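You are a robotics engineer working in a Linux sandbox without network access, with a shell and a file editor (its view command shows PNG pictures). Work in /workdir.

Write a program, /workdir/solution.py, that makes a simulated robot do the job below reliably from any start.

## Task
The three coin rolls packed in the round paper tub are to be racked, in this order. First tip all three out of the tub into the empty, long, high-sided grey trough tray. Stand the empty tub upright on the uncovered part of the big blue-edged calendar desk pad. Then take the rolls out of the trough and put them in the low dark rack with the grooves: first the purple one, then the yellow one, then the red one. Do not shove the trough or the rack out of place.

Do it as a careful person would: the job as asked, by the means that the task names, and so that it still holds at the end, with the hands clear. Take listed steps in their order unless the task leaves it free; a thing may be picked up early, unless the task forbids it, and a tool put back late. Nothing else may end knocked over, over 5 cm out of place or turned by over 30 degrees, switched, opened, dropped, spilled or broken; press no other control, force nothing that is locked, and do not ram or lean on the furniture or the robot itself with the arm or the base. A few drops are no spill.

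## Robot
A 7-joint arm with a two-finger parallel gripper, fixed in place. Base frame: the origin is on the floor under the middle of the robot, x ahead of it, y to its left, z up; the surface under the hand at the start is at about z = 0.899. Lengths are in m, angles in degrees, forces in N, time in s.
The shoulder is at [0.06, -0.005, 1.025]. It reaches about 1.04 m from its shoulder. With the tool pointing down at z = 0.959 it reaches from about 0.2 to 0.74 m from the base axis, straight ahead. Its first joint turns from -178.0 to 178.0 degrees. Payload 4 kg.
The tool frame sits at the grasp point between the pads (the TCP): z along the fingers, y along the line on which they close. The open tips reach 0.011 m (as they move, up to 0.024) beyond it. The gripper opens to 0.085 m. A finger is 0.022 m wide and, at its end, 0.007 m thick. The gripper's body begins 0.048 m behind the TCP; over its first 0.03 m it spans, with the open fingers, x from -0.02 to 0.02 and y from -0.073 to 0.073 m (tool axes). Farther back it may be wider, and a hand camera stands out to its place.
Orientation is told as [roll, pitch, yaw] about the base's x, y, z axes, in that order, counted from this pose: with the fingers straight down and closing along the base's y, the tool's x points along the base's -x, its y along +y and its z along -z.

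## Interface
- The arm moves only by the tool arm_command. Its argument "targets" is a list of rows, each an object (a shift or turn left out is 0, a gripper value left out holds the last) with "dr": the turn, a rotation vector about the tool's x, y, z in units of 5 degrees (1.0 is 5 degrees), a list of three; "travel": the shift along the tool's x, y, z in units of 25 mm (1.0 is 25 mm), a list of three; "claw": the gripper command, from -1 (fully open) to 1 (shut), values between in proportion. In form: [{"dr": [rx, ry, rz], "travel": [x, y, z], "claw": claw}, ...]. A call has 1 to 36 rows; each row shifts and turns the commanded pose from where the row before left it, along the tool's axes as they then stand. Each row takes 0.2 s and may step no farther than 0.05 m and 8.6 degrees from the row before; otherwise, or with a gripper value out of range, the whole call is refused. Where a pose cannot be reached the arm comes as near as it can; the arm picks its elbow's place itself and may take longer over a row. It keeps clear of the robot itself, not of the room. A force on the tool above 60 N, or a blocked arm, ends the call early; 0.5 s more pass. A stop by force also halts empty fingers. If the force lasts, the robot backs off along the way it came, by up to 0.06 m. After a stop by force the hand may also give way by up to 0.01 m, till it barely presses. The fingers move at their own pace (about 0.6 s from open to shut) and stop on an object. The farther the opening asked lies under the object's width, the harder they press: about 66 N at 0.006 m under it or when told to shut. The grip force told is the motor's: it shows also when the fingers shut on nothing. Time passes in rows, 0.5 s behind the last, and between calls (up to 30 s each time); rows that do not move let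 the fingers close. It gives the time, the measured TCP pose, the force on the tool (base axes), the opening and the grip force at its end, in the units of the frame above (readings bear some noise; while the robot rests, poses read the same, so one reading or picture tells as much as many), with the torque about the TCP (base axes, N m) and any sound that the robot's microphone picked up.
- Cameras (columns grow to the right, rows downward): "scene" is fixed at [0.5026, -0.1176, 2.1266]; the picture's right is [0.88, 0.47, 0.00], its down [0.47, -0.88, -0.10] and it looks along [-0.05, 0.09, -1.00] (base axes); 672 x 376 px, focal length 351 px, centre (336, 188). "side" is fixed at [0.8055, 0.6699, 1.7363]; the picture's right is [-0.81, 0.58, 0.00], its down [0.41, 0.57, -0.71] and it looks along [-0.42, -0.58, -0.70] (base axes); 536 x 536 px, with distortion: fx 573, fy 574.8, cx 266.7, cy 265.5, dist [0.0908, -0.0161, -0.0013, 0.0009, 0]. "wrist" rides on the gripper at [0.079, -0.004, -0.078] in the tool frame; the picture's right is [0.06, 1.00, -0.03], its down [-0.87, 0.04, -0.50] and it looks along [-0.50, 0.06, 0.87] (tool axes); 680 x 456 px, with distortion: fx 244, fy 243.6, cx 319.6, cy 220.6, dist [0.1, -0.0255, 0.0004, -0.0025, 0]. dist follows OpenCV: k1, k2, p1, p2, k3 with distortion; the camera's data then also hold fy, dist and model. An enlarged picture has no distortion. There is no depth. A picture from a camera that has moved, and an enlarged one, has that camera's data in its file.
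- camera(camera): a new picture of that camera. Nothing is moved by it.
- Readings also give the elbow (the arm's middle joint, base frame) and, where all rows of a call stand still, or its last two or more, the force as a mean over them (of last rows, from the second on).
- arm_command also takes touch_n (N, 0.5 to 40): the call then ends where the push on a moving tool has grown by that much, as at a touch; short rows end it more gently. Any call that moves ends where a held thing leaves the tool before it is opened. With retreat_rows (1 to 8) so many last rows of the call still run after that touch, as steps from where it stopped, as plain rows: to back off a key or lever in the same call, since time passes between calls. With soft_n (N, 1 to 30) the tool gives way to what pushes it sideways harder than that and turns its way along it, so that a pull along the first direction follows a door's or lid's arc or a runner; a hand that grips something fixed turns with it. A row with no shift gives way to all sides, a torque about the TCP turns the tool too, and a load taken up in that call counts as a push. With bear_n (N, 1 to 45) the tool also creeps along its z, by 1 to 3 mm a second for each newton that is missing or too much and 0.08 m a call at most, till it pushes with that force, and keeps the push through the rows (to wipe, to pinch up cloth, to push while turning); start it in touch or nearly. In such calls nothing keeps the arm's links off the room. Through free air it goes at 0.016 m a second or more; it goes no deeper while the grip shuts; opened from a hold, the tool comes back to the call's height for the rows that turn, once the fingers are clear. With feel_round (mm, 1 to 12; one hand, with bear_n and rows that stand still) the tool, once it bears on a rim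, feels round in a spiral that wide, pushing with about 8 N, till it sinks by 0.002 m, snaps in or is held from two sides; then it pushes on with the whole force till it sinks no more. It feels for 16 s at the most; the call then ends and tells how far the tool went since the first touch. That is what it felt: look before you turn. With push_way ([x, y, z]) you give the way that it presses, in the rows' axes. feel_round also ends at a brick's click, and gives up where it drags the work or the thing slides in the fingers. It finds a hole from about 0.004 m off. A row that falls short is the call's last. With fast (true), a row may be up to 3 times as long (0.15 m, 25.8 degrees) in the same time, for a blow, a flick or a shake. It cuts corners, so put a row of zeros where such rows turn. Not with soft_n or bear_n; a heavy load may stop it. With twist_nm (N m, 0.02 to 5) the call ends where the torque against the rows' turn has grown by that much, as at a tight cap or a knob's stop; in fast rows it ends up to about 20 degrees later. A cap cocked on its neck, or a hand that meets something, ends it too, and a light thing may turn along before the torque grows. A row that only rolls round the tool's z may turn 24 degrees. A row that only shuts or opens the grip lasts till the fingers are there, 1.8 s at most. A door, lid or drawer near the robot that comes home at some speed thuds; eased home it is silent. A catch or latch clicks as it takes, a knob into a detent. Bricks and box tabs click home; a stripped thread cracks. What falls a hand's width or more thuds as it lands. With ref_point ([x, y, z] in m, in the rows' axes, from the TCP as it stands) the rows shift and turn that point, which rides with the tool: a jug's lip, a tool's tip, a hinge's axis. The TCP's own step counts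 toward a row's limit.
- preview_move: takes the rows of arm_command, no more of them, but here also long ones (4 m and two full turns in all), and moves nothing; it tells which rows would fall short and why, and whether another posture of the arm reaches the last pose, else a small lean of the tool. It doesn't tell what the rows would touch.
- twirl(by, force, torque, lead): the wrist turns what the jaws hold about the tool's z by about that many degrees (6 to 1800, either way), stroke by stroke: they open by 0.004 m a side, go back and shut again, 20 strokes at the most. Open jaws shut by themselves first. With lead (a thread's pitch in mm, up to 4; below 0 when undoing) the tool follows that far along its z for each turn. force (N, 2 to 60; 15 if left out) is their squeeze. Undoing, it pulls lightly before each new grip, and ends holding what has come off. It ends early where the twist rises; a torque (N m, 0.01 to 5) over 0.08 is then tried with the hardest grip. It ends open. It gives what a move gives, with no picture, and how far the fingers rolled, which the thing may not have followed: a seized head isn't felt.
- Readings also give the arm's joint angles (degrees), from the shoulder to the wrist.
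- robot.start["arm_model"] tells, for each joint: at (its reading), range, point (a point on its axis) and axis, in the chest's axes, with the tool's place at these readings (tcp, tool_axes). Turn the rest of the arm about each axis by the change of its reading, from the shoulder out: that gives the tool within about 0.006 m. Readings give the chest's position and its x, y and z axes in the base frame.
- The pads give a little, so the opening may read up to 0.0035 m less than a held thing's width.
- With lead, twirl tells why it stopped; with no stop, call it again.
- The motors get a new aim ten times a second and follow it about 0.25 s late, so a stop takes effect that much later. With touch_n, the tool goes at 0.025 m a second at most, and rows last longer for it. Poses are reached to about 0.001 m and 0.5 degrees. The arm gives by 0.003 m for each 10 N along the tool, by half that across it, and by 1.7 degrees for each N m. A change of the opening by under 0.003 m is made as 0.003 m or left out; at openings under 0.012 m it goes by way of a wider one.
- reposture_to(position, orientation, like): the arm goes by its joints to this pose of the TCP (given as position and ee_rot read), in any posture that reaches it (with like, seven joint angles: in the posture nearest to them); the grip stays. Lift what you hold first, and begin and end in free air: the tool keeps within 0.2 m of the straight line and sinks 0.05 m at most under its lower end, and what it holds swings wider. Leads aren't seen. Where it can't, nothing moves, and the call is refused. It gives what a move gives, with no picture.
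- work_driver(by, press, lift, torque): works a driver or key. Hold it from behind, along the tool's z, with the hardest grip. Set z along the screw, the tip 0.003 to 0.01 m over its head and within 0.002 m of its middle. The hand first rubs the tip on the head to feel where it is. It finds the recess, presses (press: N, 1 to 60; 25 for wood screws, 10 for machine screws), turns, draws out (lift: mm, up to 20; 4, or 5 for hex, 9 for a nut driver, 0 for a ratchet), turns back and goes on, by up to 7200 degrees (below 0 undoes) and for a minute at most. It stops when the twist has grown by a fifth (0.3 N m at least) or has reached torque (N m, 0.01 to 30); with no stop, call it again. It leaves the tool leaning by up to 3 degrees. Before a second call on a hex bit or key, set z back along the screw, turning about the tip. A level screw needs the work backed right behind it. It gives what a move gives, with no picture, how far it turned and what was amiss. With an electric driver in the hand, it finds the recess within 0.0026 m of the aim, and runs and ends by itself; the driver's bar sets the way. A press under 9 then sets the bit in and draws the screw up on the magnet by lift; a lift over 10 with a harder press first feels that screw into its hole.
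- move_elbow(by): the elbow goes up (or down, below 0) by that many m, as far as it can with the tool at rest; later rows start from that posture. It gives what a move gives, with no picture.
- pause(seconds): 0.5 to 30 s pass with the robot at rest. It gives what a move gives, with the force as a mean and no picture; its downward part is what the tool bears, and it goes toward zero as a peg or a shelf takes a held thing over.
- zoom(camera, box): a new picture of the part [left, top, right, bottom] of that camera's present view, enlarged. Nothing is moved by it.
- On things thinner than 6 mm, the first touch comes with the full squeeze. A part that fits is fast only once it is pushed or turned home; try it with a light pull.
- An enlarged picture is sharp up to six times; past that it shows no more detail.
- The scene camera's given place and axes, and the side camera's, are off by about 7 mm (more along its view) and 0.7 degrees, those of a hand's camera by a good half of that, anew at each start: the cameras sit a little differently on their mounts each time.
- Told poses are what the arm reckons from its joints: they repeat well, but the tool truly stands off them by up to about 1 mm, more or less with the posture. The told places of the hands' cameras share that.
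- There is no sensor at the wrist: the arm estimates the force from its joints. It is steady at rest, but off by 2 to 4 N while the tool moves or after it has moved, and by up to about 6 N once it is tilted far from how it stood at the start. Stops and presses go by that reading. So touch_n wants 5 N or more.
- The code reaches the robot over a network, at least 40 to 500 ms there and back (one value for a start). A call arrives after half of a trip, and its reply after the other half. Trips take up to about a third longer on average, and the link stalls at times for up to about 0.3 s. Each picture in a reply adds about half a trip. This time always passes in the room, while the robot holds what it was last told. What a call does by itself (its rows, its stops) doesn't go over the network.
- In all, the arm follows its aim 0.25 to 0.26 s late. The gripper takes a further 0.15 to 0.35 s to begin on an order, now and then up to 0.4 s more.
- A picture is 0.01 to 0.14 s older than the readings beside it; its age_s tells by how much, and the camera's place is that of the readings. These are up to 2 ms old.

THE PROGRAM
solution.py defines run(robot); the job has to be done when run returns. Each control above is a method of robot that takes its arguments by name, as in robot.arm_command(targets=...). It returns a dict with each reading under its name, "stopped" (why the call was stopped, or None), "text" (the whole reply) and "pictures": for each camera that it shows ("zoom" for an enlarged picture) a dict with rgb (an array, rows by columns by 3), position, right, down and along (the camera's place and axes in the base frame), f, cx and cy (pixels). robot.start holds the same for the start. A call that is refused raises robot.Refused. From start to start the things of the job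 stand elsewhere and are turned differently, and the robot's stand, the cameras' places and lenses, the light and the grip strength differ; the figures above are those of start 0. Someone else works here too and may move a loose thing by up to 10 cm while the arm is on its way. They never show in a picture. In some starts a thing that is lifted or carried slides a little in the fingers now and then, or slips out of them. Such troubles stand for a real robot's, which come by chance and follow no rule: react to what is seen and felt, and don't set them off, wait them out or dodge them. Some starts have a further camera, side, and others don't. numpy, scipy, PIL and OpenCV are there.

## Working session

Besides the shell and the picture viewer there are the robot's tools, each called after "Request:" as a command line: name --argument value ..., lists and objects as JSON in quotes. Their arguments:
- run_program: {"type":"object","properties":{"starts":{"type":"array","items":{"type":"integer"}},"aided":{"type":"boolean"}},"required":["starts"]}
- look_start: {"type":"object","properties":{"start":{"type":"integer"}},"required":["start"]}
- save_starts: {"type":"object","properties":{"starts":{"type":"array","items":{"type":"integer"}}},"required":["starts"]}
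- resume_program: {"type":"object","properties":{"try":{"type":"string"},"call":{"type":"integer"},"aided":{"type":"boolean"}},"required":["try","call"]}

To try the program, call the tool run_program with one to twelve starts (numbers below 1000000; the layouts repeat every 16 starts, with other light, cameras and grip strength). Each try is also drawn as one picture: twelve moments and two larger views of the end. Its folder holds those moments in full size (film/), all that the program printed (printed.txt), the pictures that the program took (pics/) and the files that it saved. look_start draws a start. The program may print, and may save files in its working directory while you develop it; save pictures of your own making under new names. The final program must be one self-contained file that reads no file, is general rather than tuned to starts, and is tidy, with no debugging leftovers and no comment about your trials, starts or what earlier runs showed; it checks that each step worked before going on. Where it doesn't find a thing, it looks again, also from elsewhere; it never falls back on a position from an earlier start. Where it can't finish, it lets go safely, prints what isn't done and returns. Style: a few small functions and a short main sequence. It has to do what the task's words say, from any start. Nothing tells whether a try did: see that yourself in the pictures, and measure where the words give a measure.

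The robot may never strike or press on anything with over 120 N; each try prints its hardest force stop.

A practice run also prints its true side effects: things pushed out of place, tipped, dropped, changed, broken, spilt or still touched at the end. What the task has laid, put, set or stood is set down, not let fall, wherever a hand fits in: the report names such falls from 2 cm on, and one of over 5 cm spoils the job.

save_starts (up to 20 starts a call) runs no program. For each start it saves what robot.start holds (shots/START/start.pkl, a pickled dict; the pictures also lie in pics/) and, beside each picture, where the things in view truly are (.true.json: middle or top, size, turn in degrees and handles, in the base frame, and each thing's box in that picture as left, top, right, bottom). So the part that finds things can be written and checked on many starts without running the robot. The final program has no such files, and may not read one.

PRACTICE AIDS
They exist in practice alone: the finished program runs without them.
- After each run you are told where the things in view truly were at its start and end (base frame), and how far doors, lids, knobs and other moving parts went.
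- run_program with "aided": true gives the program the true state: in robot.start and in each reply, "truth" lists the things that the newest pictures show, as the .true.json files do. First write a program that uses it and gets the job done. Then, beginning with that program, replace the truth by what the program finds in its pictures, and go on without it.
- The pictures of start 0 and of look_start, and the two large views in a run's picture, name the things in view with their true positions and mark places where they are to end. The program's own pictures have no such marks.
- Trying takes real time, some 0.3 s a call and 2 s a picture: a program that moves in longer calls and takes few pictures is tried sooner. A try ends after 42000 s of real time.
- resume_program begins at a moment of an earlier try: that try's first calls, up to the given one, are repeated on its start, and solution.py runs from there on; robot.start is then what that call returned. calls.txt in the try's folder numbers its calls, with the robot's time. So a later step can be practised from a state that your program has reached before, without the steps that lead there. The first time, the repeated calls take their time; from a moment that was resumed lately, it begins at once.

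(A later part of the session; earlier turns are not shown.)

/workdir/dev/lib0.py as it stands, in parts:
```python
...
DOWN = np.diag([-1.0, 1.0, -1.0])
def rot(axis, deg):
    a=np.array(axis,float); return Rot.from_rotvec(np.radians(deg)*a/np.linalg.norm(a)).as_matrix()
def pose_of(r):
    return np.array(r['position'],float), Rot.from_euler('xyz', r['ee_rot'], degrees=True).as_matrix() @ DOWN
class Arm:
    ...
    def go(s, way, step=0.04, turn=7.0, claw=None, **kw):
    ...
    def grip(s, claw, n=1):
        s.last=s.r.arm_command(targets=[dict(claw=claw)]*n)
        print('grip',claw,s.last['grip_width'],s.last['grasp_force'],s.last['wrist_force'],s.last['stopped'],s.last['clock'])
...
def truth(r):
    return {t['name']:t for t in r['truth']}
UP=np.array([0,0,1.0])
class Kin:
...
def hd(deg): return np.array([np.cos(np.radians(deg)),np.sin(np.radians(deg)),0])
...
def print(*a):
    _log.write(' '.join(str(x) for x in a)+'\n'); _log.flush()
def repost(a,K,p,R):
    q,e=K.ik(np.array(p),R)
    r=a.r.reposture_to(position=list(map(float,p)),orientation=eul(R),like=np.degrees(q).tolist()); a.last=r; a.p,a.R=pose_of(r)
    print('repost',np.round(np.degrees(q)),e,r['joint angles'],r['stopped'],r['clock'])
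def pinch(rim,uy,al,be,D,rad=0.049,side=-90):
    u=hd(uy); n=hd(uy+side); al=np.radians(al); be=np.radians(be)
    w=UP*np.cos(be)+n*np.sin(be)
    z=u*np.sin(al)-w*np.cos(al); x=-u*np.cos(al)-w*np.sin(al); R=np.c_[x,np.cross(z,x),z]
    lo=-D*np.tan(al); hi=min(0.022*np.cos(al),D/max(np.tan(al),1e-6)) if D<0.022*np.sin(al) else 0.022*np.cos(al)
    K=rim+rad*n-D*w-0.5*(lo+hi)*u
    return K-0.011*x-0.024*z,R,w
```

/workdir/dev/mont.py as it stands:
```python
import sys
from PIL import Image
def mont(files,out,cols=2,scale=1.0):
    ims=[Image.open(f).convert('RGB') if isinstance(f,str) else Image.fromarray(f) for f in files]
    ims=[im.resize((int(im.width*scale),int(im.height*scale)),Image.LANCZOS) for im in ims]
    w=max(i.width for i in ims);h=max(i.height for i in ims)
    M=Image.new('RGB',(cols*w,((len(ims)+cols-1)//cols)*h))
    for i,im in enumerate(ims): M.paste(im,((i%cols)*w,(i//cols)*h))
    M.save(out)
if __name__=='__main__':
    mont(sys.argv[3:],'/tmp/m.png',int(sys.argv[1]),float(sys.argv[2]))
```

Request:
run_program --starts '[2,12]' --aided true

```text
start 2: the program ran to its end; ended at 43 s after 22 calls; force stops 0; side effects: tub is still touched; picture: runs/006_start2/film.png
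truly, at the start (base frame, m): paper tub middle [0.537, 0.134, 0.925], turned -85.0 degrees; narrow tray middle [0.483, -0.114, 0.914], turned 5.0 degrees; desk pad top [0.545, 0.324, 0.893], turned -89.0 degrees; two euro coin roll middle [0.551, 0.135, 0.907], turned 95.0 degrees; coin roll tray middle [0.496, -0.624, 0.899], turned 108.0 degrees; one euro coin roll middle [0.524, 0.132, 0.906], turned 95.0 degrees; five cent coin roll middle [0.535, 0.133, 0.925], turned -85.0 degrees; pay out key middle [0.679, 0.091, 0.923], slid to -0.0 (shut 0.0, open 0.002); ok key middle [0.68, 0.039, 0.923], slid to -0.0 (shut 0.0, open 0.002); plus five key middle [0.717, 0.091, 0.923], slid to -0.0 (shut 0.0, open 0.002); plus ten key middle [0.718, 0.039, 0.923], slid to -0.0 (shut 0.0, open 0.002); player card middle [0.63, -0.094, 0.938], turned -79.0 degrees; player card middle [0.666, -0.087, 0.938], turned -79.0 degrees
truly, at the end (base frame, m): paper tub middle [0.478, -0.028, 0.998], turned 179.0 degrees; narrow tray middle [0.483, -0.114, 0.914], turned 5.0 degrees; desk pad top [0.545, 0.324, 0.893], turned -89.0 degrees; two euro coin roll middle [0.488, -0.053, 0.907], turned 0.0 degrees; coin roll tray middle [0.496, -0.624, 0.899], turned 108.0 degrees; one euro coin roll middle [0.502, -0.155, 0.906], turned 65.0 degrees; five cent coin roll middle [0.472, -0.154, 0.905], turned 75.0 degrees; player card middle [0.63, -0.094, 0.938], turned -79.0 degrees; player card middle [0.666, -0.087, 0.938], turned -79.0 degrees; ok key middle [0.68, 0.039, 0.923], slid to -0.0 (shut 0.0, open 0.002); player card middle [0.701, -0.08, 0.938], turned -79.0 degrees; pay out key middle [0.679, 0.091, 0.923], slid to -0.0 (shut 0.0, open 0.002); zero key middle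 [0.653, -0.183, 0.909], slid to -0.0 (shut 0.0, open 0.002); card rack middle [0.699, -0.081, 0.903], turned -79.0 degrees; plus ten key middle [0.718, 0.039, 0.923], slid to -0.0 (shut 0.0, open 0.002); comma key middle [0.653, -0.211, 0.909], slid to -0.0 (shut 0.0, open 0.002)
truly, parts that move: pay out key slides from 0 (shut) to 2 (open) mm: -0 at the start, -0 to -0 on the way, -0 at the end; ok key slides from 0 (shut) to 2 (open) mm: -0 at the start, -0 to -0 on the way, -0 at the end; plus five key slides from 0 (shut) to 2 (open) mm: -0 at the start, -0 to -0 on the way, -0 at the end; plus ten key slides from 0 (shut) to 2 (open) mm: -0 at the start, -0 to -0 on the way, -0 at the end; zero key slides from 0 (shut) to 2 (open) mm: -0 at the start, -0 to -0 on the way, -0 at the end; comma key slides from 0 (shut) to 2 (open) mm: -0 at the start, -0 to -0 on the way, -0 at the end; one key slides from 0 (shut) to 2 (open) mm: -0 at the start, -0 to -0 on the way, -0 at the end; equals key slides from 0 (shut) to 2 (open) mm: -0 at the start, -0 to -0 on the way, -0 at the end

start 12: the program ran to its end; ended at 52 s after 22 calls; force stops 0; side effects: tub is still touched; picture: runs/006_start12/film.png
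truly, at the start (base frame, m): paper tub middle [0.495, 0.183, 0.935], turned -68.0 degrees; narrow tray middle [0.42, -0.083, 0.925], turned 91.0 degrees; desk pad top [0.482, 0.368, 0.903], turned -86.0 degrees; two euro coin roll middle [0.508, 0.189, 0.917], turned 112.0 degrees; coin roll tray middle [0.503, -0.555, 0.909], turned -75.0 degrees; one euro coin roll middle [0.479, 0.176, 0.916], turned 108.0 degrees; five cent coin roll middle [0.492, 0.173, 0.937], turned 128.0 degrees; comma key middle [0.62, -0.16, 0.919], slid to -0.0 (shut 0.0, open 0.002); equals key middle [0.622, -0.188, 0.919], slid to -0.0 (shut 0.0, open 0.002); zero key middle [0.618, -0.132, 0.919], slid to -0.0 (shut 0.0, open 0.002); plus key middle [0.624, -0.216, 0.919], slid to -0.0 (shut 0.0, open 0.002); two key middle [0.646, -0.158, 0.919], slid to -0.0 (shut 0.0, open 0.002); three key middle [0.648, -0.186, 0.919], slid to -0.0 (shut 0.0, open 0.002); player card middle [0.621, -0.009, 0.948], turned -91.0 degrees; one key middle [0.644, -0.13, 0.919], slid to -0.0 (shut 0.0, open 0.002); minus key middle [0.65, -0.214, 0.919], slid to -0.0 (shut 0.0, open 0.002)
truly, at the end (base frame, m): paper tub middle [0.421, -0.028, 1.009], turned 179.0 degrees; narrow tray middle [0.417, -0.077, 0.925], turned 90.0 degrees; desk pad top [0.482, 0.368, 0.903], turned -86.0 degrees; two euro coin roll middle [0.533, -0.063, 0.917], turned -147.0 degrees; coin roll tray middle [0.503, -0.555, 0.909], turned -75.0 degrees; one euro coin roll middle [0.445, -0.126, 0.916], turned 17.0 degrees; player card middle [0.621, -0.009, 0.948], turned -91.0 degrees; zero key middle [0.618, -0.132, 0.919], slid to -0.0 (shut 0.0, open 0.002); player card middle [0.657, -0.01, 0.948], turned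 -91.0 degrees; ok key middle [0.633, 0.091, 0.933], slid to -0.0 (shut 0.0, open 0.002); comma key middle [0.62, -0.16, 0.919], slid to -0.0 (shut 0.0, open 0.002); one key middle [0.644, -0.13, 0.919], slid to -0.0 (shut 0.0, open 0.002); pay out key middle [0.629, 0.143, 0.934], slid to -0.0 (shut 0.0, open 0.002); equals key middle [0.622, -0.188, 0.919], slid to -0.0 (shut 0.0, open 0.002); two key middle [0.646, -0.158, 0.919], slid to -0.0 (shut 0.0, open 0.002); player card middle [0.693, -0.011, 0.948], turned -91.0 degrees
truly, parts that move: comma key slides from 0 (shut) to 2 (open) mm: -0 at the start, -0 to -0 on the way, -0 at the end; equals key slides from 0 (shut) to 2 (open) mm: -0 at the start, -0 to -0 on the way, -0 at the end; zero key slides from 0 (shut) to 2 (open) mm: -0 at the start, -0 to -0 on the way, -0 at the end; plus key slides from 0 (shut) to 2 (open) mm: -0 at the start, -0 to -0 on the way, -0 at the end; two key slides from 0 (shut) to 2 (open) mm: -0 at the start, -0 to -0 on the way, -0 at the end; three key slides from 0 (shut) to 2 (open) mm: -0 at the start, -0 to -0 on the way, -0 at the end; one key slides from 0 (shut) to 2 (open) mm: -0 at the start, -0 to -0 on the way, -0 at the end; minus key slides from 0 (shut) to 2 (open) mm: -0 at the start, -0 to -0 on the way, -0 at the end
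```

```bash
cd /workdir/runs; for d in 006* 007*; do echo $d; grep -E "^  B|STOP" $d/log.txt | cut -c1-200; done; python3 /workdir/dev/mont.py 4 0.6 $(ls 006*/pics/*.png | sed -n '4,7p')  $(ls 007*/pics/*.png | sed -n '4,7p')
```

```text
006_start12
  B pour dir -89.0 across
  B pap(-52,1,z76 y88 t72) two(-62,2,z52 y88 t96) one(-72,6,z75 y89 t100) fiv(-35,-10,z61 y50 t122) nar(-14,-2,z25 y-1 t0)
  B tilt 85 [-0.3, -0.5, -3.9] 0.0069 None []
  B pap(-45,1,z71 y88 t79) two(-57,2,z48 y87 t104) one(-64,6,z72 y88 t104) fiv(-30,-10,z54 y52 t125) nar(-14,-2,z25 y-1 t0)
  B tilt 90 [0.8, -1.3, -2.7] 0.0069 None []
  B pap(-41,2,z74 y88 t84) two(-56,1,z53 y87 t109) one(-60,7,z77 y88 t109) fiv(-28,-10,z56 y54 t128) nar(-14,-2,z25 y-1 t0)
  B tilt 95 [0.7, -0.4, -1.5] 0.0069 None []
  B pap(-36,1,z76 y88 t89) two(-53,0,z56 y87 t115) one(-55,5,z81 y88 t115) fiv(-24,-11,z57 y57 t130) nar(-14,-2,z25 y-1 t0)
  B tilt 100 [-1.2, -1.2, -2.0] 0.0069 None []
  B pap(-32,2,z79 y88 t93) two(-49,1,z60 y87 t123) one(-48,6,z85 y87 t123) fiv(-21,-10,z58 y59 t135) nar(-14,-2,z25 y-1 t0)
  B tilt 105 [-0.3, -0.5, -2.0] 0.0069 None []
  B pap(-28,1,z81 y89 t98) two(-45,1,z63 y86 t135) one(-36,8,z86 y80 t135) fiv(-14,-11,z58 y55 t135) nar(-14,-2,z25 y-1 t0)
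  B tilt 115 [-0.4, 0.8, 1.9] 0.0069 None []
  B pap(-18,2,z95 y89 t109) two(-24,1,z73 y84 t145) one(42,24,z16 y-74 t60) fiv(10,-8,z41 y11 t127) nar(-6,-2,z25 y-1 t0)
  B tilt 125 [-0.7, -0.3, 1.1] 0.0069 None []
  B pap(-8,2,z111 y-90 t119) two(-6,0,z82 y86 t70) one(43,24,z16 y-74 t60) fiv(15,-9,z39 y1 t111) nar(-6,-2,z25 y-1 t0)
  B pap(-9,3,z156 y-90 t119) two(-18,113,z17 y-58 t150) one(43,24,z16 y-74 t60) fiv(22,11,z15 y-71 t90) nar(-6,-2,z25 y-1 t0)
  B pap(-54,1,z108 y88 t7) two(-18,113,z17 y-58 t150) one(43,24,z16 y-74 t60) fiv(22,11,z15 y-71 t90) nar(-6,-2,z25 y-1 t0)
006_start2
  B pour dir -85.0 along
  B pap(-86,1,z75 y87 t71) two(-96,1,z51 y88 t109) one(-106,3,z74 y88 t106) fiv(-71,-8,z62 y58 t41) nar(0,0,z24 y-90 t0)
  B tilt 85 [-0.6, -1.0, -7.5] 0.0068 None []
  B pap(-79,1,z73 y87 t81) two(-93,1,z50 y88 t119) one(-98,3,z75 y88 t116) fiv(-65,-8,z56 y62 t51) nar(0,0,z24 y-90 t0)
  B tilt 90 [0.0, 0.1, -8.0] 0.0068 None []
  B pap(-75,2,z75 y88 t86) two(-91,0,z54 y88 t125) one(-93,4,z79 y88 t121) fiv(-63,-8,z58 y65 t56) nar(0,0,z24 y-90 t0)
  B tilt 95 [-0.1, -0.8, -8.8] 0.0068 None []
  B pap(-71,2,z78 y88 t91) two(-89,0,z59 y88 t130) one(-90,3,z84 y88 t127) fiv(-60,-8,z60 y67 t61) nar(0,0,z24 y-90 t0)
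  B tilt 100 [0.6, 0.4, -8.5] 0.0068 None []
  B pap(-65,1,z81 y89 t96) two(-84,1,z63 y88 t135) one(-82,4,z88 y88 t132) fiv(-57,-9,z62 y70 t66) nar(0,0,z24 y-90 t0)
  B tilt 105 [1.5, -0.7, -8.3] 0.0068 None []
  B pap(-61,2,z83 y89 t101) two(-81,2,z66 y88 t140) one(-77,4,z91 y88 t137) fiv(-53,-8,z63 y73 t71) nar(0,0,z24 y-90 t0)
  B tilt 115 [1.3, -0.2, -4.1] 0.0068 None []
  B pap(-50,2,z98 y-90 t111) two(-5,1,z36 y-90 t68) one(40,11,z16 y-30 t154) fiv(32,-15,z15 y-19 t88) nar(0,0,z24 y-90 t0)
  B tilt 125 [0.9, -2.1, -4.2] 0.0065 None []
  B pap(-41,2,z111 y-89 t118) two(-60,10,z17 y85 t147) one(42,15,z16 y-30 t137) fiv(38,-14,z15 y-20 t78) nar(0,0,z24 y-90 t0)
  B pap(-42,2,z156 y-89 t119) two(-60,10,z17 y85 t147) one(42,15,z16 y-30 t137) fiv(38,-14,z15 y-20 t78) nar(0,0,z24 y-90 t0)
  B pap(-86,2,z107 y84 t7) two(-60,10,z17 y85 t147) one(42,15,z16 y-30 t137) fiv(38,-14,z15 y-20 t78) nar(0,0,z24 y-90 t0)
007*grep: 007*/log.txt: No such file or directory
ls: cannot access '007*/pics/*.png': No such file or directory
```

View /tmp/m.png

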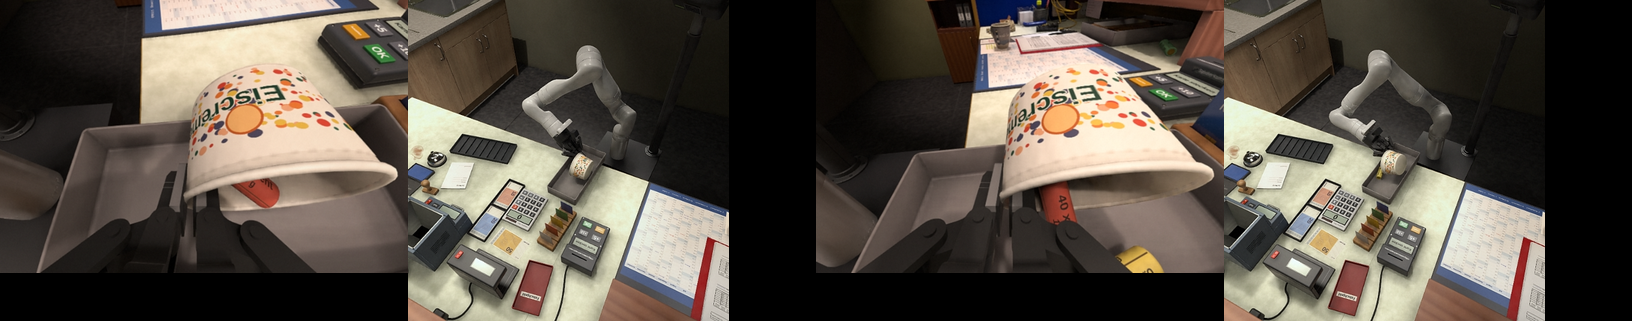

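```bash
cd /workdir/dev; cat >> lib0.py <<'EOF'
SHOTS=[]
def snap(a,label,cam='wrist',box=None):
    r=a.r.camera(camera=cam) if box is None else a.r.zoom(camera=cam,box=box)
    SHOTS.append(dict(label=label,pic=list(r['pictures'].values())[0],truth=r.get('truth'),pose=pose_of(a.last),w=a.last['grip_width']))
    pickle.dump(SHOTS,open('shots.pkl','wb')); a.tr=r
    return r
def brief(r,tr,py,z0):
    T=truth(r); up=hd(py); sd=hd(py+90); out=[]
    for n in ('paper tub','two euro coin roll','one euro coin roll','five cent coin roll','narrow tray'):
        if n in T:
            t=T[n]; c=np.array(t['centre'])-tr
            out.append('%s(%d,%d,z%d y%d h%d)'%(n[:3],1000*c@up,1000*c@sd,1000*(t['centre'][2]-z0),(t['yaw']-py+90)%180-90,t['tilt'] if n[0]=='p' else 1000*(t['foot_top_z'][1]-t['foot_top_z'][0])))
    print('  B',' '.join(out))
def yawR(y): return rot(UP,y)@DOWN
def campose(c,yaw,tilt=0):
    R=yawR(yaw)@rot([0,1,0],tilt)
    return np.array(c)-R@np.array([0.079,-0.004,-0.078]),R
def flat(v,z): return np.array([v[0],v[1],z])
EOF
cat > e4.py <<'EOF'
PSI=35
def run(robot):
    a=Arm(robot); T=truth(robot.start); K=Kin(robot.start)
    z0=T['paper tub']['foot_top_z'][0]
    SHOTS.append(dict(label='start',start=dict(robot.start)))
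    rk=np.array(T['coin roll tray']['centre']); ky=T['coin roll tray']['yaw']
    # rack + survey
    repost(a,K,*campose([0.33,-0.33,1.36],-75)); snap(a,'survey0'); snap(a,'scene0','scene')
    y=(ky+90)%180-180
    a.go([campose(flat(rk,z0+0.24)-0.04*hd(y),y)]); snap(a,'rack')
    a.go([campose([0.35,0.0,1.36],-40)]); snap(a,'survey1')
    pad=np.array([0.47,0.36,0])
    for i,(y,h) in enumerate([(-10,0.27),(-100,0.22),(-190,0.27),(-100,0.33),(-20,0.2)]):
        a.go([campose(flat(pad,z0+h)-0.25*h*hd(y),y,[0,10,0,-15,0][i])]); snap(a,'cal%d'%i)
    T=truth(a.tr); tub=np.array(T['paper tub']['centre'])
    a.go([campose(flat(tub,z0+0.26)-0.03*hd(-30),-30)]); snap(a,'tub')
    a.grip(0.5)
    for att in range(3):
        T=truth(a.last); tub=np.array(T['paper tub']['centre'])
        uy=(T['two euro coin roll']['yaw'])%180-90
        rim=flat(tub,z0+0.069); tcp,R,w=pinch(rim,uy-PSI,40,7,0.022)
        a.go([(tcp+0.06*w,R)]); snap(a,'pregrasp')
        T=truth(a.last); tub=np.array(T['paper tub']['centre']); rim=flat(tub,z0+0.069)
        tcp,R,w=pinch(rim,uy-PSI,40,7,0.022)
        a.go([(tcp+0.04*w,R)])
        a.go([(tcp,R)],step=0.01,touch_n=8)
        a.grip(1)
        loc=lambda c,Q:(c+Q@(tcp-rim),Q@R)
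        r=a.go([loc(rim+0.065*UP,np.eye(3))],step=0.015)
        if not r['stopped']: break
        a.grip(0.5); a.go([(tcp+0.1*UP,R)]); snap(a,'slipped')
    snap(a,'held'); snap(a,'heldscene','scene')
    T=truth(a.last); tr=np.array(T['narrow tray']['centre']); u=hd(uy)
    ty=T['narrow tray']['yaw']
    cands=[((ty+90*k+90+180)%360-180,k) for k in range(4)]
    py,k=min(cands,key=lambda c:abs(c[0]+110))
    print('  B pour dir',py,'along' if k%2==0 else 'across')
    Y=rot(UP,py-uy); up=hd(py); ax=np.cross(UP,up)
    def at(t,h,s):
        Q=rot(ax,t)@Y
        return loc(flat(tr,z0+h)+s*up-Q@(0.052*u),Q)
    if k%2==0: path=[(0,0.134,0.03),(30,0.10,0.03),(60,0.06,0.03),(78,0.03,0.03),(85,0.025,0.025),(90,0.025,0.015),(95,0.025,0.0),(100,0.025,-0.015),(105,0.028,-0.03),(112,0.032,-0.045),(120,0.036,-0.06)]
    else: path=[(0,0.134,0.015),(30,0.115,0.015),(60,0.082,0.015),(78,0.04,0.025),(85,0.03,0.02),(90,0.03,0.017),(95,0.03,0.013),(100,0.03,0.008),(105,0.032,0.003),(112,0.035,-0.003),(120,0.04,-0.01)]
    a.go([at(*path[0])],step=0.025); snap(a,'over'); snap(a,'overscene','scene')
    r=a.go([at(*p) for p in path[1:4]],turn=5); brief(r,tr,py,z0)
    for p in path[4:]:
        r=a.go([at(*p)],turn=2); print('  B tilt',p[0],r['grip_width'],r['stopped'],[l for l in r['text'].split('\n') if 'sound' in l]); brief(r,tr,py,z0)
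    a.go([at(120,0.075,path[-1][2])],step=0.01); snap(a,'poured')
    r=a.go([at(60,0.10,0),at(0,0.134,0)]); brief(r,tr,py,z0)
    pd=truth(robot.start)['desk pad']; goal=np.array(pd['top']) if 'top' in pd else np.array(pd['centre'])+[-0.02,-0.18,0]
    Q=rot(UP,-30-uy)
    a.go([loc(flat(goal,z0+0.134),Q)]); a.go([loc(flat(goal,z0+0.073),Q)],step=0.01,touch_n=8)
    a.grip(0.5); a.go([loc(flat(goal,z0+0.15),Q)]); a.grip(-1)
    a.go([campose(flat(goal,z0+0.26)-0.03*hd(-30),-30)]); snap(a,'tubset')
    y=(ty+20)%180-200
    for i,s in enumerate([-0.06,0.06]):
        a.go([campose(flat(tr,z0+0.25)+s*hd(y+90)-0.01*hd(y),y,10)],turn=8); r=snap(a,'trough%d'%i)
    brief(r,tr,py,z0); snap(a,'sceneend','scene')
EOF
cat lib0.py e4.py > ../solution.py
```

```text
(no output)
```

Request:
run_program --starts '[16,21,26,30]' --aided true

```text
start 16: the program crashed; ended at 0 s after 1 calls; force stops 0; side effects: none; picture: runs/007_start16/film.png
truly, at the start (base frame, m): paper tub middle [0.472, 0.217, 0.934], turned -92.0 degrees; narrow tray middle [0.402, 0.0, 0.924], turned 16.0 degrees; desk pad top [0.463, 0.399, 0.902], turned -88.0 degrees; two euro coin roll middle [0.487, 0.218, 0.916], turned 94.0 degrees; coin roll tray middle [0.441, -0.396, 0.908], turned 87.0 degrees; one euro coin roll middle [0.457, 0.218, 0.915], turned -87.0 degrees; five cent coin roll middle [0.47, 0.216, 0.933], turned -86.0 degrees; equals key middle [0.584, -0.162, 0.919], slid to -0.0 (shut 0.0, open 0.002); comma key middle [0.583, -0.134, 0.919], slid to -0.0 (shut 0.0, open 0.002); plus key middle [0.585, -0.19, 0.919], slid to -0.0 (shut 0.0, open 0.002); zero key middle [0.582, -0.106, 0.919], slid to -0.0 (shut 0.0, open 0.002); player card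 middle [0.558, 0.021, 0.947], turned -99.0 degrees; three key middle [0.61, -0.161, 0.919], slid to -0.0 (shut 0.0, open 0.002); two key middle [0.609, -0.133, 0.919], slid to -0.0 (shut 0.0, open 0.002); minus key middle [0.611, -0.189, 0.919], slid to -0.0 (shut 0.0, open 0.002); one key middle [0.608, -0.105, 0.919], slid to -0.0 (shut 0.0, open 0.002)
truly, at the end (base frame, m): paper tub middle [0.472, 0.217, 0.934], turned -92.0 degrees; narrow tray middle [0.402, 0.0, 0.924], turned 16.0 degrees; desk pad top [0.463, 0.399, 0.902], turned -88.0 degrees; two euro coin roll middle [0.487, 0.218, 0.916], turned 94.0 degrees; coin roll tray middle [0.441, -0.396, 0.908], turned 87.0 degrees; one euro coin roll middle [0.457, 0.218, 0.915], turned -87.0 degrees; five cent coin roll middle [0.47, 0.216, 0.933], turned -86.0 degrees; equals key middle [0.584, -0.162, 0.919], slid to -0.0 (shut 0.0, open 0.002); comma key middle [0.583, -0.134, 0.919], slid to -0.0 (shut 0.0, open 0.002); plus key middle [0.585, -0.19, 0.919], slid to -0.0 (shut 0.0, open 0.002); zero key middle [0.582, -0.106, 0.919], slid to -0.0 (shut 0.0, open 0.002); player card middle [0.558, 0.021, 0.947], turned -99.0 degrees; three key middle [0.61, -0.161, 0.919], slid to -0.0 (shut 0.0, open 0.002); two key middle [0.609, -0.133, 0.919], slid to -0.0 (shut 0.0, open 0.002); minus key middle [0.611, -0.189, 0.919], slid to -0.0 (shut 0.0, open 0.002); one key middle [0.608, -0.105, 0.919], slid to -0.0 (shut 0.0, open 0.002)
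truly, parts that move: equals key slides from 0 (shut) to 2 (open) mm: -0 at the start, -0 to -0 on the way, -0 at the end; comma key slides from 0 (shut) to 2 (open) mm: -0 at the start, -0 to -0 on the way, -0 at the end; plus key slides from 0 (shut) to 2 (open) mm: -0 at the start, -0 to -0 on the way, -0 at the end; zero key slides from 0 (shut) to 2 (open) mm: -0 at the start, -0 to -0 on the way, -0 at the end; three key slides from 0 (shut) to 2 (open) mm: -0 at the start, -0 to -0 on the way, -0 at the end; two key slides from 0 (shut) to 2 (open) mm: -0 at the start, -0 to -0 on the way, -0 at the end; minus key slides from 0 (shut) to 2 (open) mm: -0 at the start, -0 to -0 on the way, -0 at the end; one key slides from 0 (shut) to 2 (open) mm: -0 at the start, -0 to -0 on the way, -0 at the end
Traceback (most recent call last):
  File "solution.py", line 116, in run
    repost(a,K,*campose([0.33,-0.33,1.36],-75)); snap(a,'survey0'); snap(a,'scene0','scene')
    ~~~~~~^^^^^^^^^^^^^^^^^^^^^^^^^^^^^^^^^^^^^
  File "solution.py", line 82, in repost
    r=a.r.reposture_to(position=list(map(float,p)),orientation=eul(R),like=np.degrees(q).tolist()); a.last=r; a.p,a.R=pose_of(r)
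Refused: it found no way there; nothing moved

start 21: the program crashed; ended at 0 s after 1 calls; force stops 0; side effects: none; picture: runs/007_start21/film.png
truly, at the start (base frame, m): paper tub middle [0.499, 0.175, 0.93], turned -83.0 degrees; narrow tray middle [0.398, -0.088, 0.92], turned -177.0 degrees; desk pad top [0.501, 0.358, 0.898], turned -93.0 degrees; two euro coin roll middle [0.513, 0.173, 0.912], turned 95.0 degrees; coin roll tray middle [0.405, -0.419, 0.904], turned -102.0 degrees; one euro coin roll middle [0.486, 0.173, 0.911], turned 97.0 degrees; five cent coin roll middle [0.494, 0.177, 0.932], turned 90.0 degrees
truly, at the end (base frame, m): paper tub middle [0.499, 0.175, 0.93], turned -83.0 degrees; narrow tray middle [0.398, -0.088, 0.92], turned -177.0 degrees; desk pad top [0.501, 0.358, 0.898], turned -93.0 degrees; two euro coin roll middle [0.513, 0.173, 0.912], turned 95.0 degrees; coin roll tray middle [0.405, -0.419, 0.904], turned -102.0 degrees; one euro coin roll middle [0.486, 0.173, 0.911], turned 97.0 degrees; five cent coin roll middle [0.494, 0.177, 0.932], turned 90.0 degrees
Traceback (most recent call last):
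  File "solution.py", line 116, in run
    repost(a,K,*campose([0.33,-0.33,1.36],-75)); snap(a,'survey0'); snap(a,'scene0','scene')
    ~~~~~~^^^^^^^^^^^^^^^^^^^^^^^^^^^^^^^^^^^^^
  File "solution.py", line 82, in repost
    r=a.r.reposture_to(position=list(map(float,p)),orientation=eul(R),like=np.degrees(q).tolist()); a.last=r; a.p,a.R=pose_of(r)
Refused: it found no way there; nothing moved

start 26: the program crashed; ended at 0 s after 1 calls; force stops 0; side effects: none; picture: runs/007_start26/film.png
truly, at the start (base frame, m): paper tub middle [0.452, 0.166, 0.943], turned -73.0 degrees; narrow tray middle [0.393, -0.018, 0.933], turned 100.0 degrees; desk pad top [0.446, 0.344, 0.912], turned -85.0 degrees; two euro coin roll middle [0.465, 0.17, 0.925], turned 107.0 degrees; coin roll tray middle [0.486, -0.384, 0.918], turned -81.0 degrees; one euro coin roll middle [0.438, 0.161, 0.924], turned 107.0 degrees; five cent coin roll middle [0.449, 0.165, 0.943], turned -73.0 degrees; player card middle [0.598, -0.045, 0.956], turned -85.0 degrees; ok key middle [0.604, 0.072, 0.942], slid to -0.0 (shut 0.0, open 0.002); player card middle [0.634, -0.042, 0.956], turned -85.0 degrees; pay out key middle [0.599, 0.123, 0.942], slid to -0.0 (shut 0.0, open 0.002); plus ten key middle [0.642, 0.075, 0.942], slid to -0.0 (shut 0.0, open 0.002); zero key middle [0.605, -0.149, 0.928], slid to -0.0 (shut 0.0, open 0.002); player card middle [0.67, -0.039, 0.956], turned -85.0 degrees; plus five key middle [0.637, 0.127, 0.942], slid to -0.0 (shut 0.0, open 0.002); comma key middle [0.609, -0.177, 0.928], slid to -0.0 (shut 0.0, open 0.002)
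truly, at the end (base frame, m): paper tub middle [0.452, 0.166, 0.943], turned -73.0 degrees; narrow tray middle [0.393, -0.018, 0.933], turned 100.0 degrees; desk pad top [0.446, 0.344, 0.912], turned -85.0 degrees; two euro coin roll middle [0.465, 0.17, 0.925], turned 107.0 degrees; coin roll tray middle [0.486, -0.384, 0.918], turned -81.0 degrees; one euro coin roll middle [0.438, 0.161, 0.924], turned 107.0 degrees; five cent coin roll middle [0.449, 0.165, 0.943], turned -73.0 degrees; player card middle [0.598, -0.045, 0.956], turned -85.0 degrees; ok key middle [0.604, 0.072, 0.942], slid to -0.0 (shut 0.0, open 0.002); player card middle [0.634, -0.042, 0.956], turned -85.0 degrees; pay out key middle [0.599, 0.123, 0.942], slid to -0.0 (shut 0.0, open 0.002); plus ten key middle [0.642, 0.075, 0.942], slid to -0.0 (shut 0.0, open 0.002); zero key middle [0.605, -0.149, 0.928], slid to -0.0 (shut 0.0, open 0.002); player card middle [0.67, -0.039, 0.956], turned -85.0 degrees; plus five key middle [0.637, 0.127, 0.942], slid to -0.0 (shut 0.0, open 0.002); comma key middle [0.609, -0.177, 0.928], slid to -0.0 (shut 0.0, open 0.002)
truly, parts that move: ok key slides from 0 (shut) to 2 (open) mm: -0 at the start, -0 to -0 on the way, -0 at the end; pay out key slides from 0 (shut) to 2 (open) mm: -0 at the start, -0 to -0 on the way, -0 at the end; plus ten key slides from 0 (shut) to 2 (open) mm: -0 at the start, -0 to -0 on the way, -0 at the end; zero key slides from 0 (shut) to 2 (open) mm: -0 at the start, -0 to -0 on the way, -0 at the end; plus five key slides from 0 (shut) to 2 (open) mm: -0 at the start, -0 to -0 on the way, -0 at the end; comma key slides from 0 (shut) to 2 (open) mm: -0 at the start, -0 to -0 on the way, -0 at the end
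Traceback (most recent call last):
  File "solution.py", line 116, in run
    repost(a,K,*campose([0.33,-0.33,1.36],-75)); snap(a,'survey0'); snap(a,'scene0','scene')
    ~~~~~~^^^^^^^^^^^^^^^^^^^^^^^^^^^^^^^^^^^^^
  File "solution.py", line 82, in repost
    r=a.r.reposture_to(position=list(map(float,p)),orientation=eul(R),like=np.degrees(q).tolist()); a.last=r; a.p,a.R=pose_of(r)
Refused: it found no way there; nothing moved

start 30: the program crashed; ended at 0 s after 1 calls; force stops 0; side effects: none; picture: runs/007_start30/film.png
truly, at the start (base frame, m): paper tub middle [0.499, 0.083, 0.934], turned -85.0 degrees; narrow tray middle [0.394, -0.066, 0.924], turned 65.0 degrees; desk pad top [0.506, 0.265, 0.902], turned -96.0 degrees; two euro coin roll middle [0.513, 0.084, 0.916], turned 95.0 degrees; coin roll tray middle [0.321, -0.401, 0.908], turned 91.0 degrees; one euro coin roll middle [0.486, 0.082, 0.915], turned 95.0 degrees; five cent coin roll middle [0.497, 0.082, 0.934], turned -85.0 degrees; ok key middle [0.609, -0.033, 0.933], slid to -0.0 (shut 0.0, open 0.002); player card middle [0.588, -0.158, 0.947], turned -93.0 degrees; pay out key middle [0.614, 0.018, 0.933], slid to -0.0 (shut 0.0, open 0.002); plus ten key middle [0.646, -0.037, 0.933], slid to -0.0 (shut 0.0, open 0.002); player card middle [0.624, -0.16, 0.947], turned -93.0 degrees; plus five key middle [0.652, 0.015, 0.933], slid to -0.0 (shut 0.0, open 0.002); player card middle [0.66, -0.162, 0.947], turned -93.0 degrees; zero key middle [0.557, -0.251, 0.919], slid to -0.0 (shut 0.0, open 0.002); card terminal middle [0.679, -0.014, 0.927], turned -96.0 degrees
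truly, at the end (base frame, m): paper tub middle [0.499, 0.083, 0.934], turned -85.0 degrees; narrow tray middle [0.394, -0.066, 0.924], turned 65.0 degrees; desk pad top [0.506, 0.265, 0.902], turned -96.0 degrees; two euro coin roll middle [0.513, 0.084, 0.916], turned 95.0 degrees; coin roll tray middle [0.321, -0.401, 0.908], turned 91.0 degrees; one euro coin roll middle [0.486, 0.082, 0.915], turned 95.0 degrees; five cent coin roll middle [0.497, 0.082, 0.934], turned -85.0 degrees; ok key middle [0.609, -0.033, 0.933], slid to -0.0 (shut 0.0, open 0.002); player card middle [0.588, -0.158, 0.947], turned -93.0 degrees; pay out key middle [0.614, 0.018, 0.933], slid to -0.0 (shut 0.0, open 0.002); plus ten key middle [0.646, -0.037, 0.933], slid to -0.0 (shut 0.0, open 0.002); player card middle [0.624, -0.16, 0.947], turned -93.0 degrees; plus five key middle [0.652, 0.015, 0.933], slid to -0.0 (shut 0.0, open 0.002); player card middle [0.66, -0.162, 0.947], turned -93.0 degrees; zero key middle [0.557, -0.251, 0.919], slid to -0.0 (shut 0.0, open 0.002); card terminal middle [0.679, -0.014, 0.927], turned -96.0 degrees
truly, parts that move: ok key slides from 0 (shut) to 2 (open) mm: -0 at the start, -0 to -0 on the way, -0 at the end; pay out key slides from 0 (shut) to 2 (open) mm: -0 at the start, -0 to -0 on the way, -0 at the end; plus ten key slides from 0 (shut) to 2 (open) mm: -0 at the start, -0 to -0 on the way, -0 at the end; plus five key slides from 0 (shut) to 2 (open) mm: -0 at the start, -0 to -0 on the way, -0 at the end; zero key slides from 0 (shut) to 2 (open) mm: -0 at the start, -0 to -0 on the way, -0 at the end
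Traceback (most recent call last):
  File "solution.py", line 116, in run
    repost(a,K,*campose([0.33,-0.33,1.36],-75)); snap(a,'survey0'); snap(a,'scene0','scene')
    ~~~~~~^^^^^^^^^^^^^^^^^^^^^^^^^^^^^^^^^^^^^
  File "solution.py", line 82, in repost
    r=a.r.reposture_to(position=list(map(float,p)),orientation=eul(R),like=np.degrees(q).tolist()); a.last=r; a.p,a.R=pose_of(r)
Refused: it found no way there; nothing moved
```

```bash
cd /workdir/runs; for d in 007*; do echo $d; grep -E "^  B|STOP" $d/log.txt | grep -v "None \[\]" | cut -c1-200; grep "^go err" $d/log.txt | awk '{split($0,a,"deg "); split(a[2],b," "); if (b[1]>1.2) print "   BIG", $0}' | cut -c1-220; done
```

```text
007_start16
007_start21
007_start26
007_start30
```

```bash
cd /workdir/dev; cat >> lib0.py <<'EOF'
def split(R):
    z=R[:,2]; ax=np.cross(-UP,z); s=np.linalg.norm(ax)
    rv=ax/s*np.arctan2(s,-z[2]) if s>1e-9 else np.zeros(3)
    Y=Rot.from_rotvec(-rv).as_matrix()@R@DOWN.T
    return rv,np.degrees(np.arctan2(Y[1,0],Y[0,0]))
def azim(p): return np.degrees(np.arctan2(p[1],p[0]-0.06))
def fly(a,p,R,**kw):
    r0,y0=split(a.R); r1,y1=split(R); p=np.array(p,float)
    now=azim(a.p)+a.last['joint angles'][6]-180
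    y0=now+(y0-now+180)%360-180
    y1=azim(p)+(y1-azim(p))%360-360
    n=int(abs(y1-y0)/20)+1
    way=[(a.p+(p-a.p)*t,Rot.from_rotvec(r0+(r1-r0)*t).as_matrix()@yawR(y0+(y1-y0)*t)) for t in np.arange(1,n+1)/n]
    return a.go(way,**kw)
EOF
python3 - <<'EOF'
s=open('e4.py').read()
s=s.replace("repost(a,K,*campose([0.33,-0.33,1.36],-75));","fly(a,*campose([0.33,-0.33,1.36],-85));")
import re
s=re.sub(r"a\.go\(\[(campose\(.*?\))\](,turn=8)?\); ",r"fly(a,*\1); ",s)
s=s.replace("a.go([(tcp+0.06*w,R)])","fly(a,tcp+0.06*w,R)")
s=s.replace("y=(ky+90)%180-180","y=(ky+90+75)%180-255").replace("y=(ty+20)%180-200","y=(ty+30)%180-210")
open('e4.py','w').write(s)
EOF
grep -n fly e4.py | cut -c1-150; cat lib0.py e4.py > ../solution.py
```

```text
8:    fly(a,*campose([0.33,-0.33,1.36],-85)); snap(a,'survey0'); snap(a,'scene0','scene')
10:    fly(a,*campose(flat(rk,z0+0.24)-0.04*hd(y),y)); snap(a,'rack')
11:    fly(a,*campose([0.35,0.0,1.36],-40)); snap(a,'survey1')
14:        fly(a,*campose(flat(pad,z0+h)-0.25*h*hd(y),y,[0,10,0,-15,0][i])); snap(a,'cal%d'%i)
16:    fly(a,*campose(flat(tub,z0+0.26)-0.03*hd(-30),-30)); snap(a,'tub')
22:        fly(a,tcp+0.06*w,R); snap(a,'pregrasp')
54:    fly(a,*campose(flat(goal,z0+0.26)-0.03*hd(-30),-30)); snap(a,'tubset')
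57:        fly(a,*campose(flat(tr,z0+0.25)+s*hd(y+90)-0.01*hd(y),y,10)); r=snap(a,'trough%d'%i)
```

Request:
run_program --starts '[16]' --aided true

```text
start 16: the program ran to its end; ended at 95 s after 56 calls; force stops 1, the hardest at 68 N; side effects: roll rack was pushed out of place; roll tray was pushed out of place; black pen was pushed out of place; desk pad was pushed out of place; mug was pushed out of place; coin holder was pushed out of place; picture: runs/008_start16/film.png
truly, at the start (base frame, m): paper tub middle [0.472, 0.217, 0.934], turned -92.0 degrees; narrow tray middle [0.402, 0.0, 0.924], turned 16.0 degrees; desk pad top [0.463, 0.399, 0.902], turned -88.0 degrees; two euro coin roll middle [0.487, 0.218, 0.916], turned 94.0 degrees; coin roll tray middle [0.441, -0.396, 0.908], turned 87.0 degrees; one euro coin roll middle [0.457, 0.218, 0.915], turned -87.0 degrees; five cent coin roll middle [0.47, 0.216, 0.933], turned -86.0 degrees; equals key middle [0.584, -0.162, 0.919], slid to -0.0 (shut 0.0, open 0.002); comma key middle [0.583, -0.134, 0.919], slid to -0.0 (shut 0.0, open 0.002); plus key middle [0.585, -0.19, 0.919], slid to -0.0 (shut 0.0, open 0.002); zero key middle [0.582, -0.106, 0.919], slid to -0.0 (shut 0.0, open 0.002); player card middle [0.558, 0.021, 0.947], turned -99.0 degrees; three key middle [0.61, -0.161, 0.919], slid to -0.0 (shut 0.0, open 0.002); two key middle [0.609, -0.133, 0.919], slid to -0.0 (shut 0.0, open 0.002); minus key middle [0.611, -0.189, 0.919], slid to -0.0 (shut 0.0, open 0.002); one key middle [0.608, -0.105, 0.919], slid to -0.0 (shut 0.0, open 0.002)
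truly, at the end (base frame, m): paper tub middle [0.475, 0.22, 0.934], turned -94.0 degrees; narrow tray middle [0.302, 0.243, 0.924], turned 38.0 degrees; desk pad top [0.409, 0.512, 0.902], turned -99.0 degrees; two euro coin roll middle [0.488, 0.219, 0.916], turned 94.0 degrees; coin roll tray middle [0.43, -0.3, 0.908], turned 87.0 degrees; one euro coin roll middle [0.457, 0.219, 0.915], turned -88.0 degrees; five cent coin roll middle [0.471, 0.217, 0.933], turned -87.0 degrees; player card middle [0.558, 0.021, 0.947], turned -99.0 degrees; zero key middle [0.582, -0.106, 0.919], slid to -0.0 (shut 0.0, open 0.002); comma key middle [0.583, -0.134, 0.919], slid to -0.0 (shut 0.0, open 0.002); player card middle [0.594, 0.015, 0.947], turned -99.0 degrees; equals key middle [0.584, -0.162, 0.919], slid to -0.0 (shut 0.0, open 0.002); one key middle [0.608, -0.105, 0.919], slid to -0.0 (shut 0.0, open 0.002); plus key middle [0.585, -0.19, 0.919], slid to -0.0 (shut 0.0, open 0.002); two key middle [0.609, -0.133, 0.919], slid to -0.0 (shut 0.0, open 0.002); three key middle [0.61, -0.161, 0.919], slid to -0.0 (shut 0.0, open 0.002)
truly, parts that move: equals key slides from 0 (shut) to 2 (open) mm: -0 at the start, -0 to -0 on the way, -0 at the end; comma key slides from 0 (shut) to 2 (open) mm: -0 at the start, -0 to -0 on the way, -0 at the end; plus key slides from 0 (shut) to 2 (open) mm: -0 at the start, -0 to -0 on the way, -0 at the end; zero key slides from 0 (shut) to 2 (open) mm: -0 at the start, -0 to -0 on the way, -0 at the end; three key slides from 0 (shut) to 2 (open) mm: -0 at the start, -0 to -0 on the way, -0 at the end; two key slides from 0 (shut) to 2 (open) mm: -0 at the start, -0 to -0 on the way, -0 at the end; minus key slides from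 0 (shut) to 2 (open) mm: -0 at the start, -0 to -0 on the way, -0 at the end; one key slides from 0 (shut) to 2 (open) mm: -0 at the start, -0 to -0 on the way, -0 at the end
```

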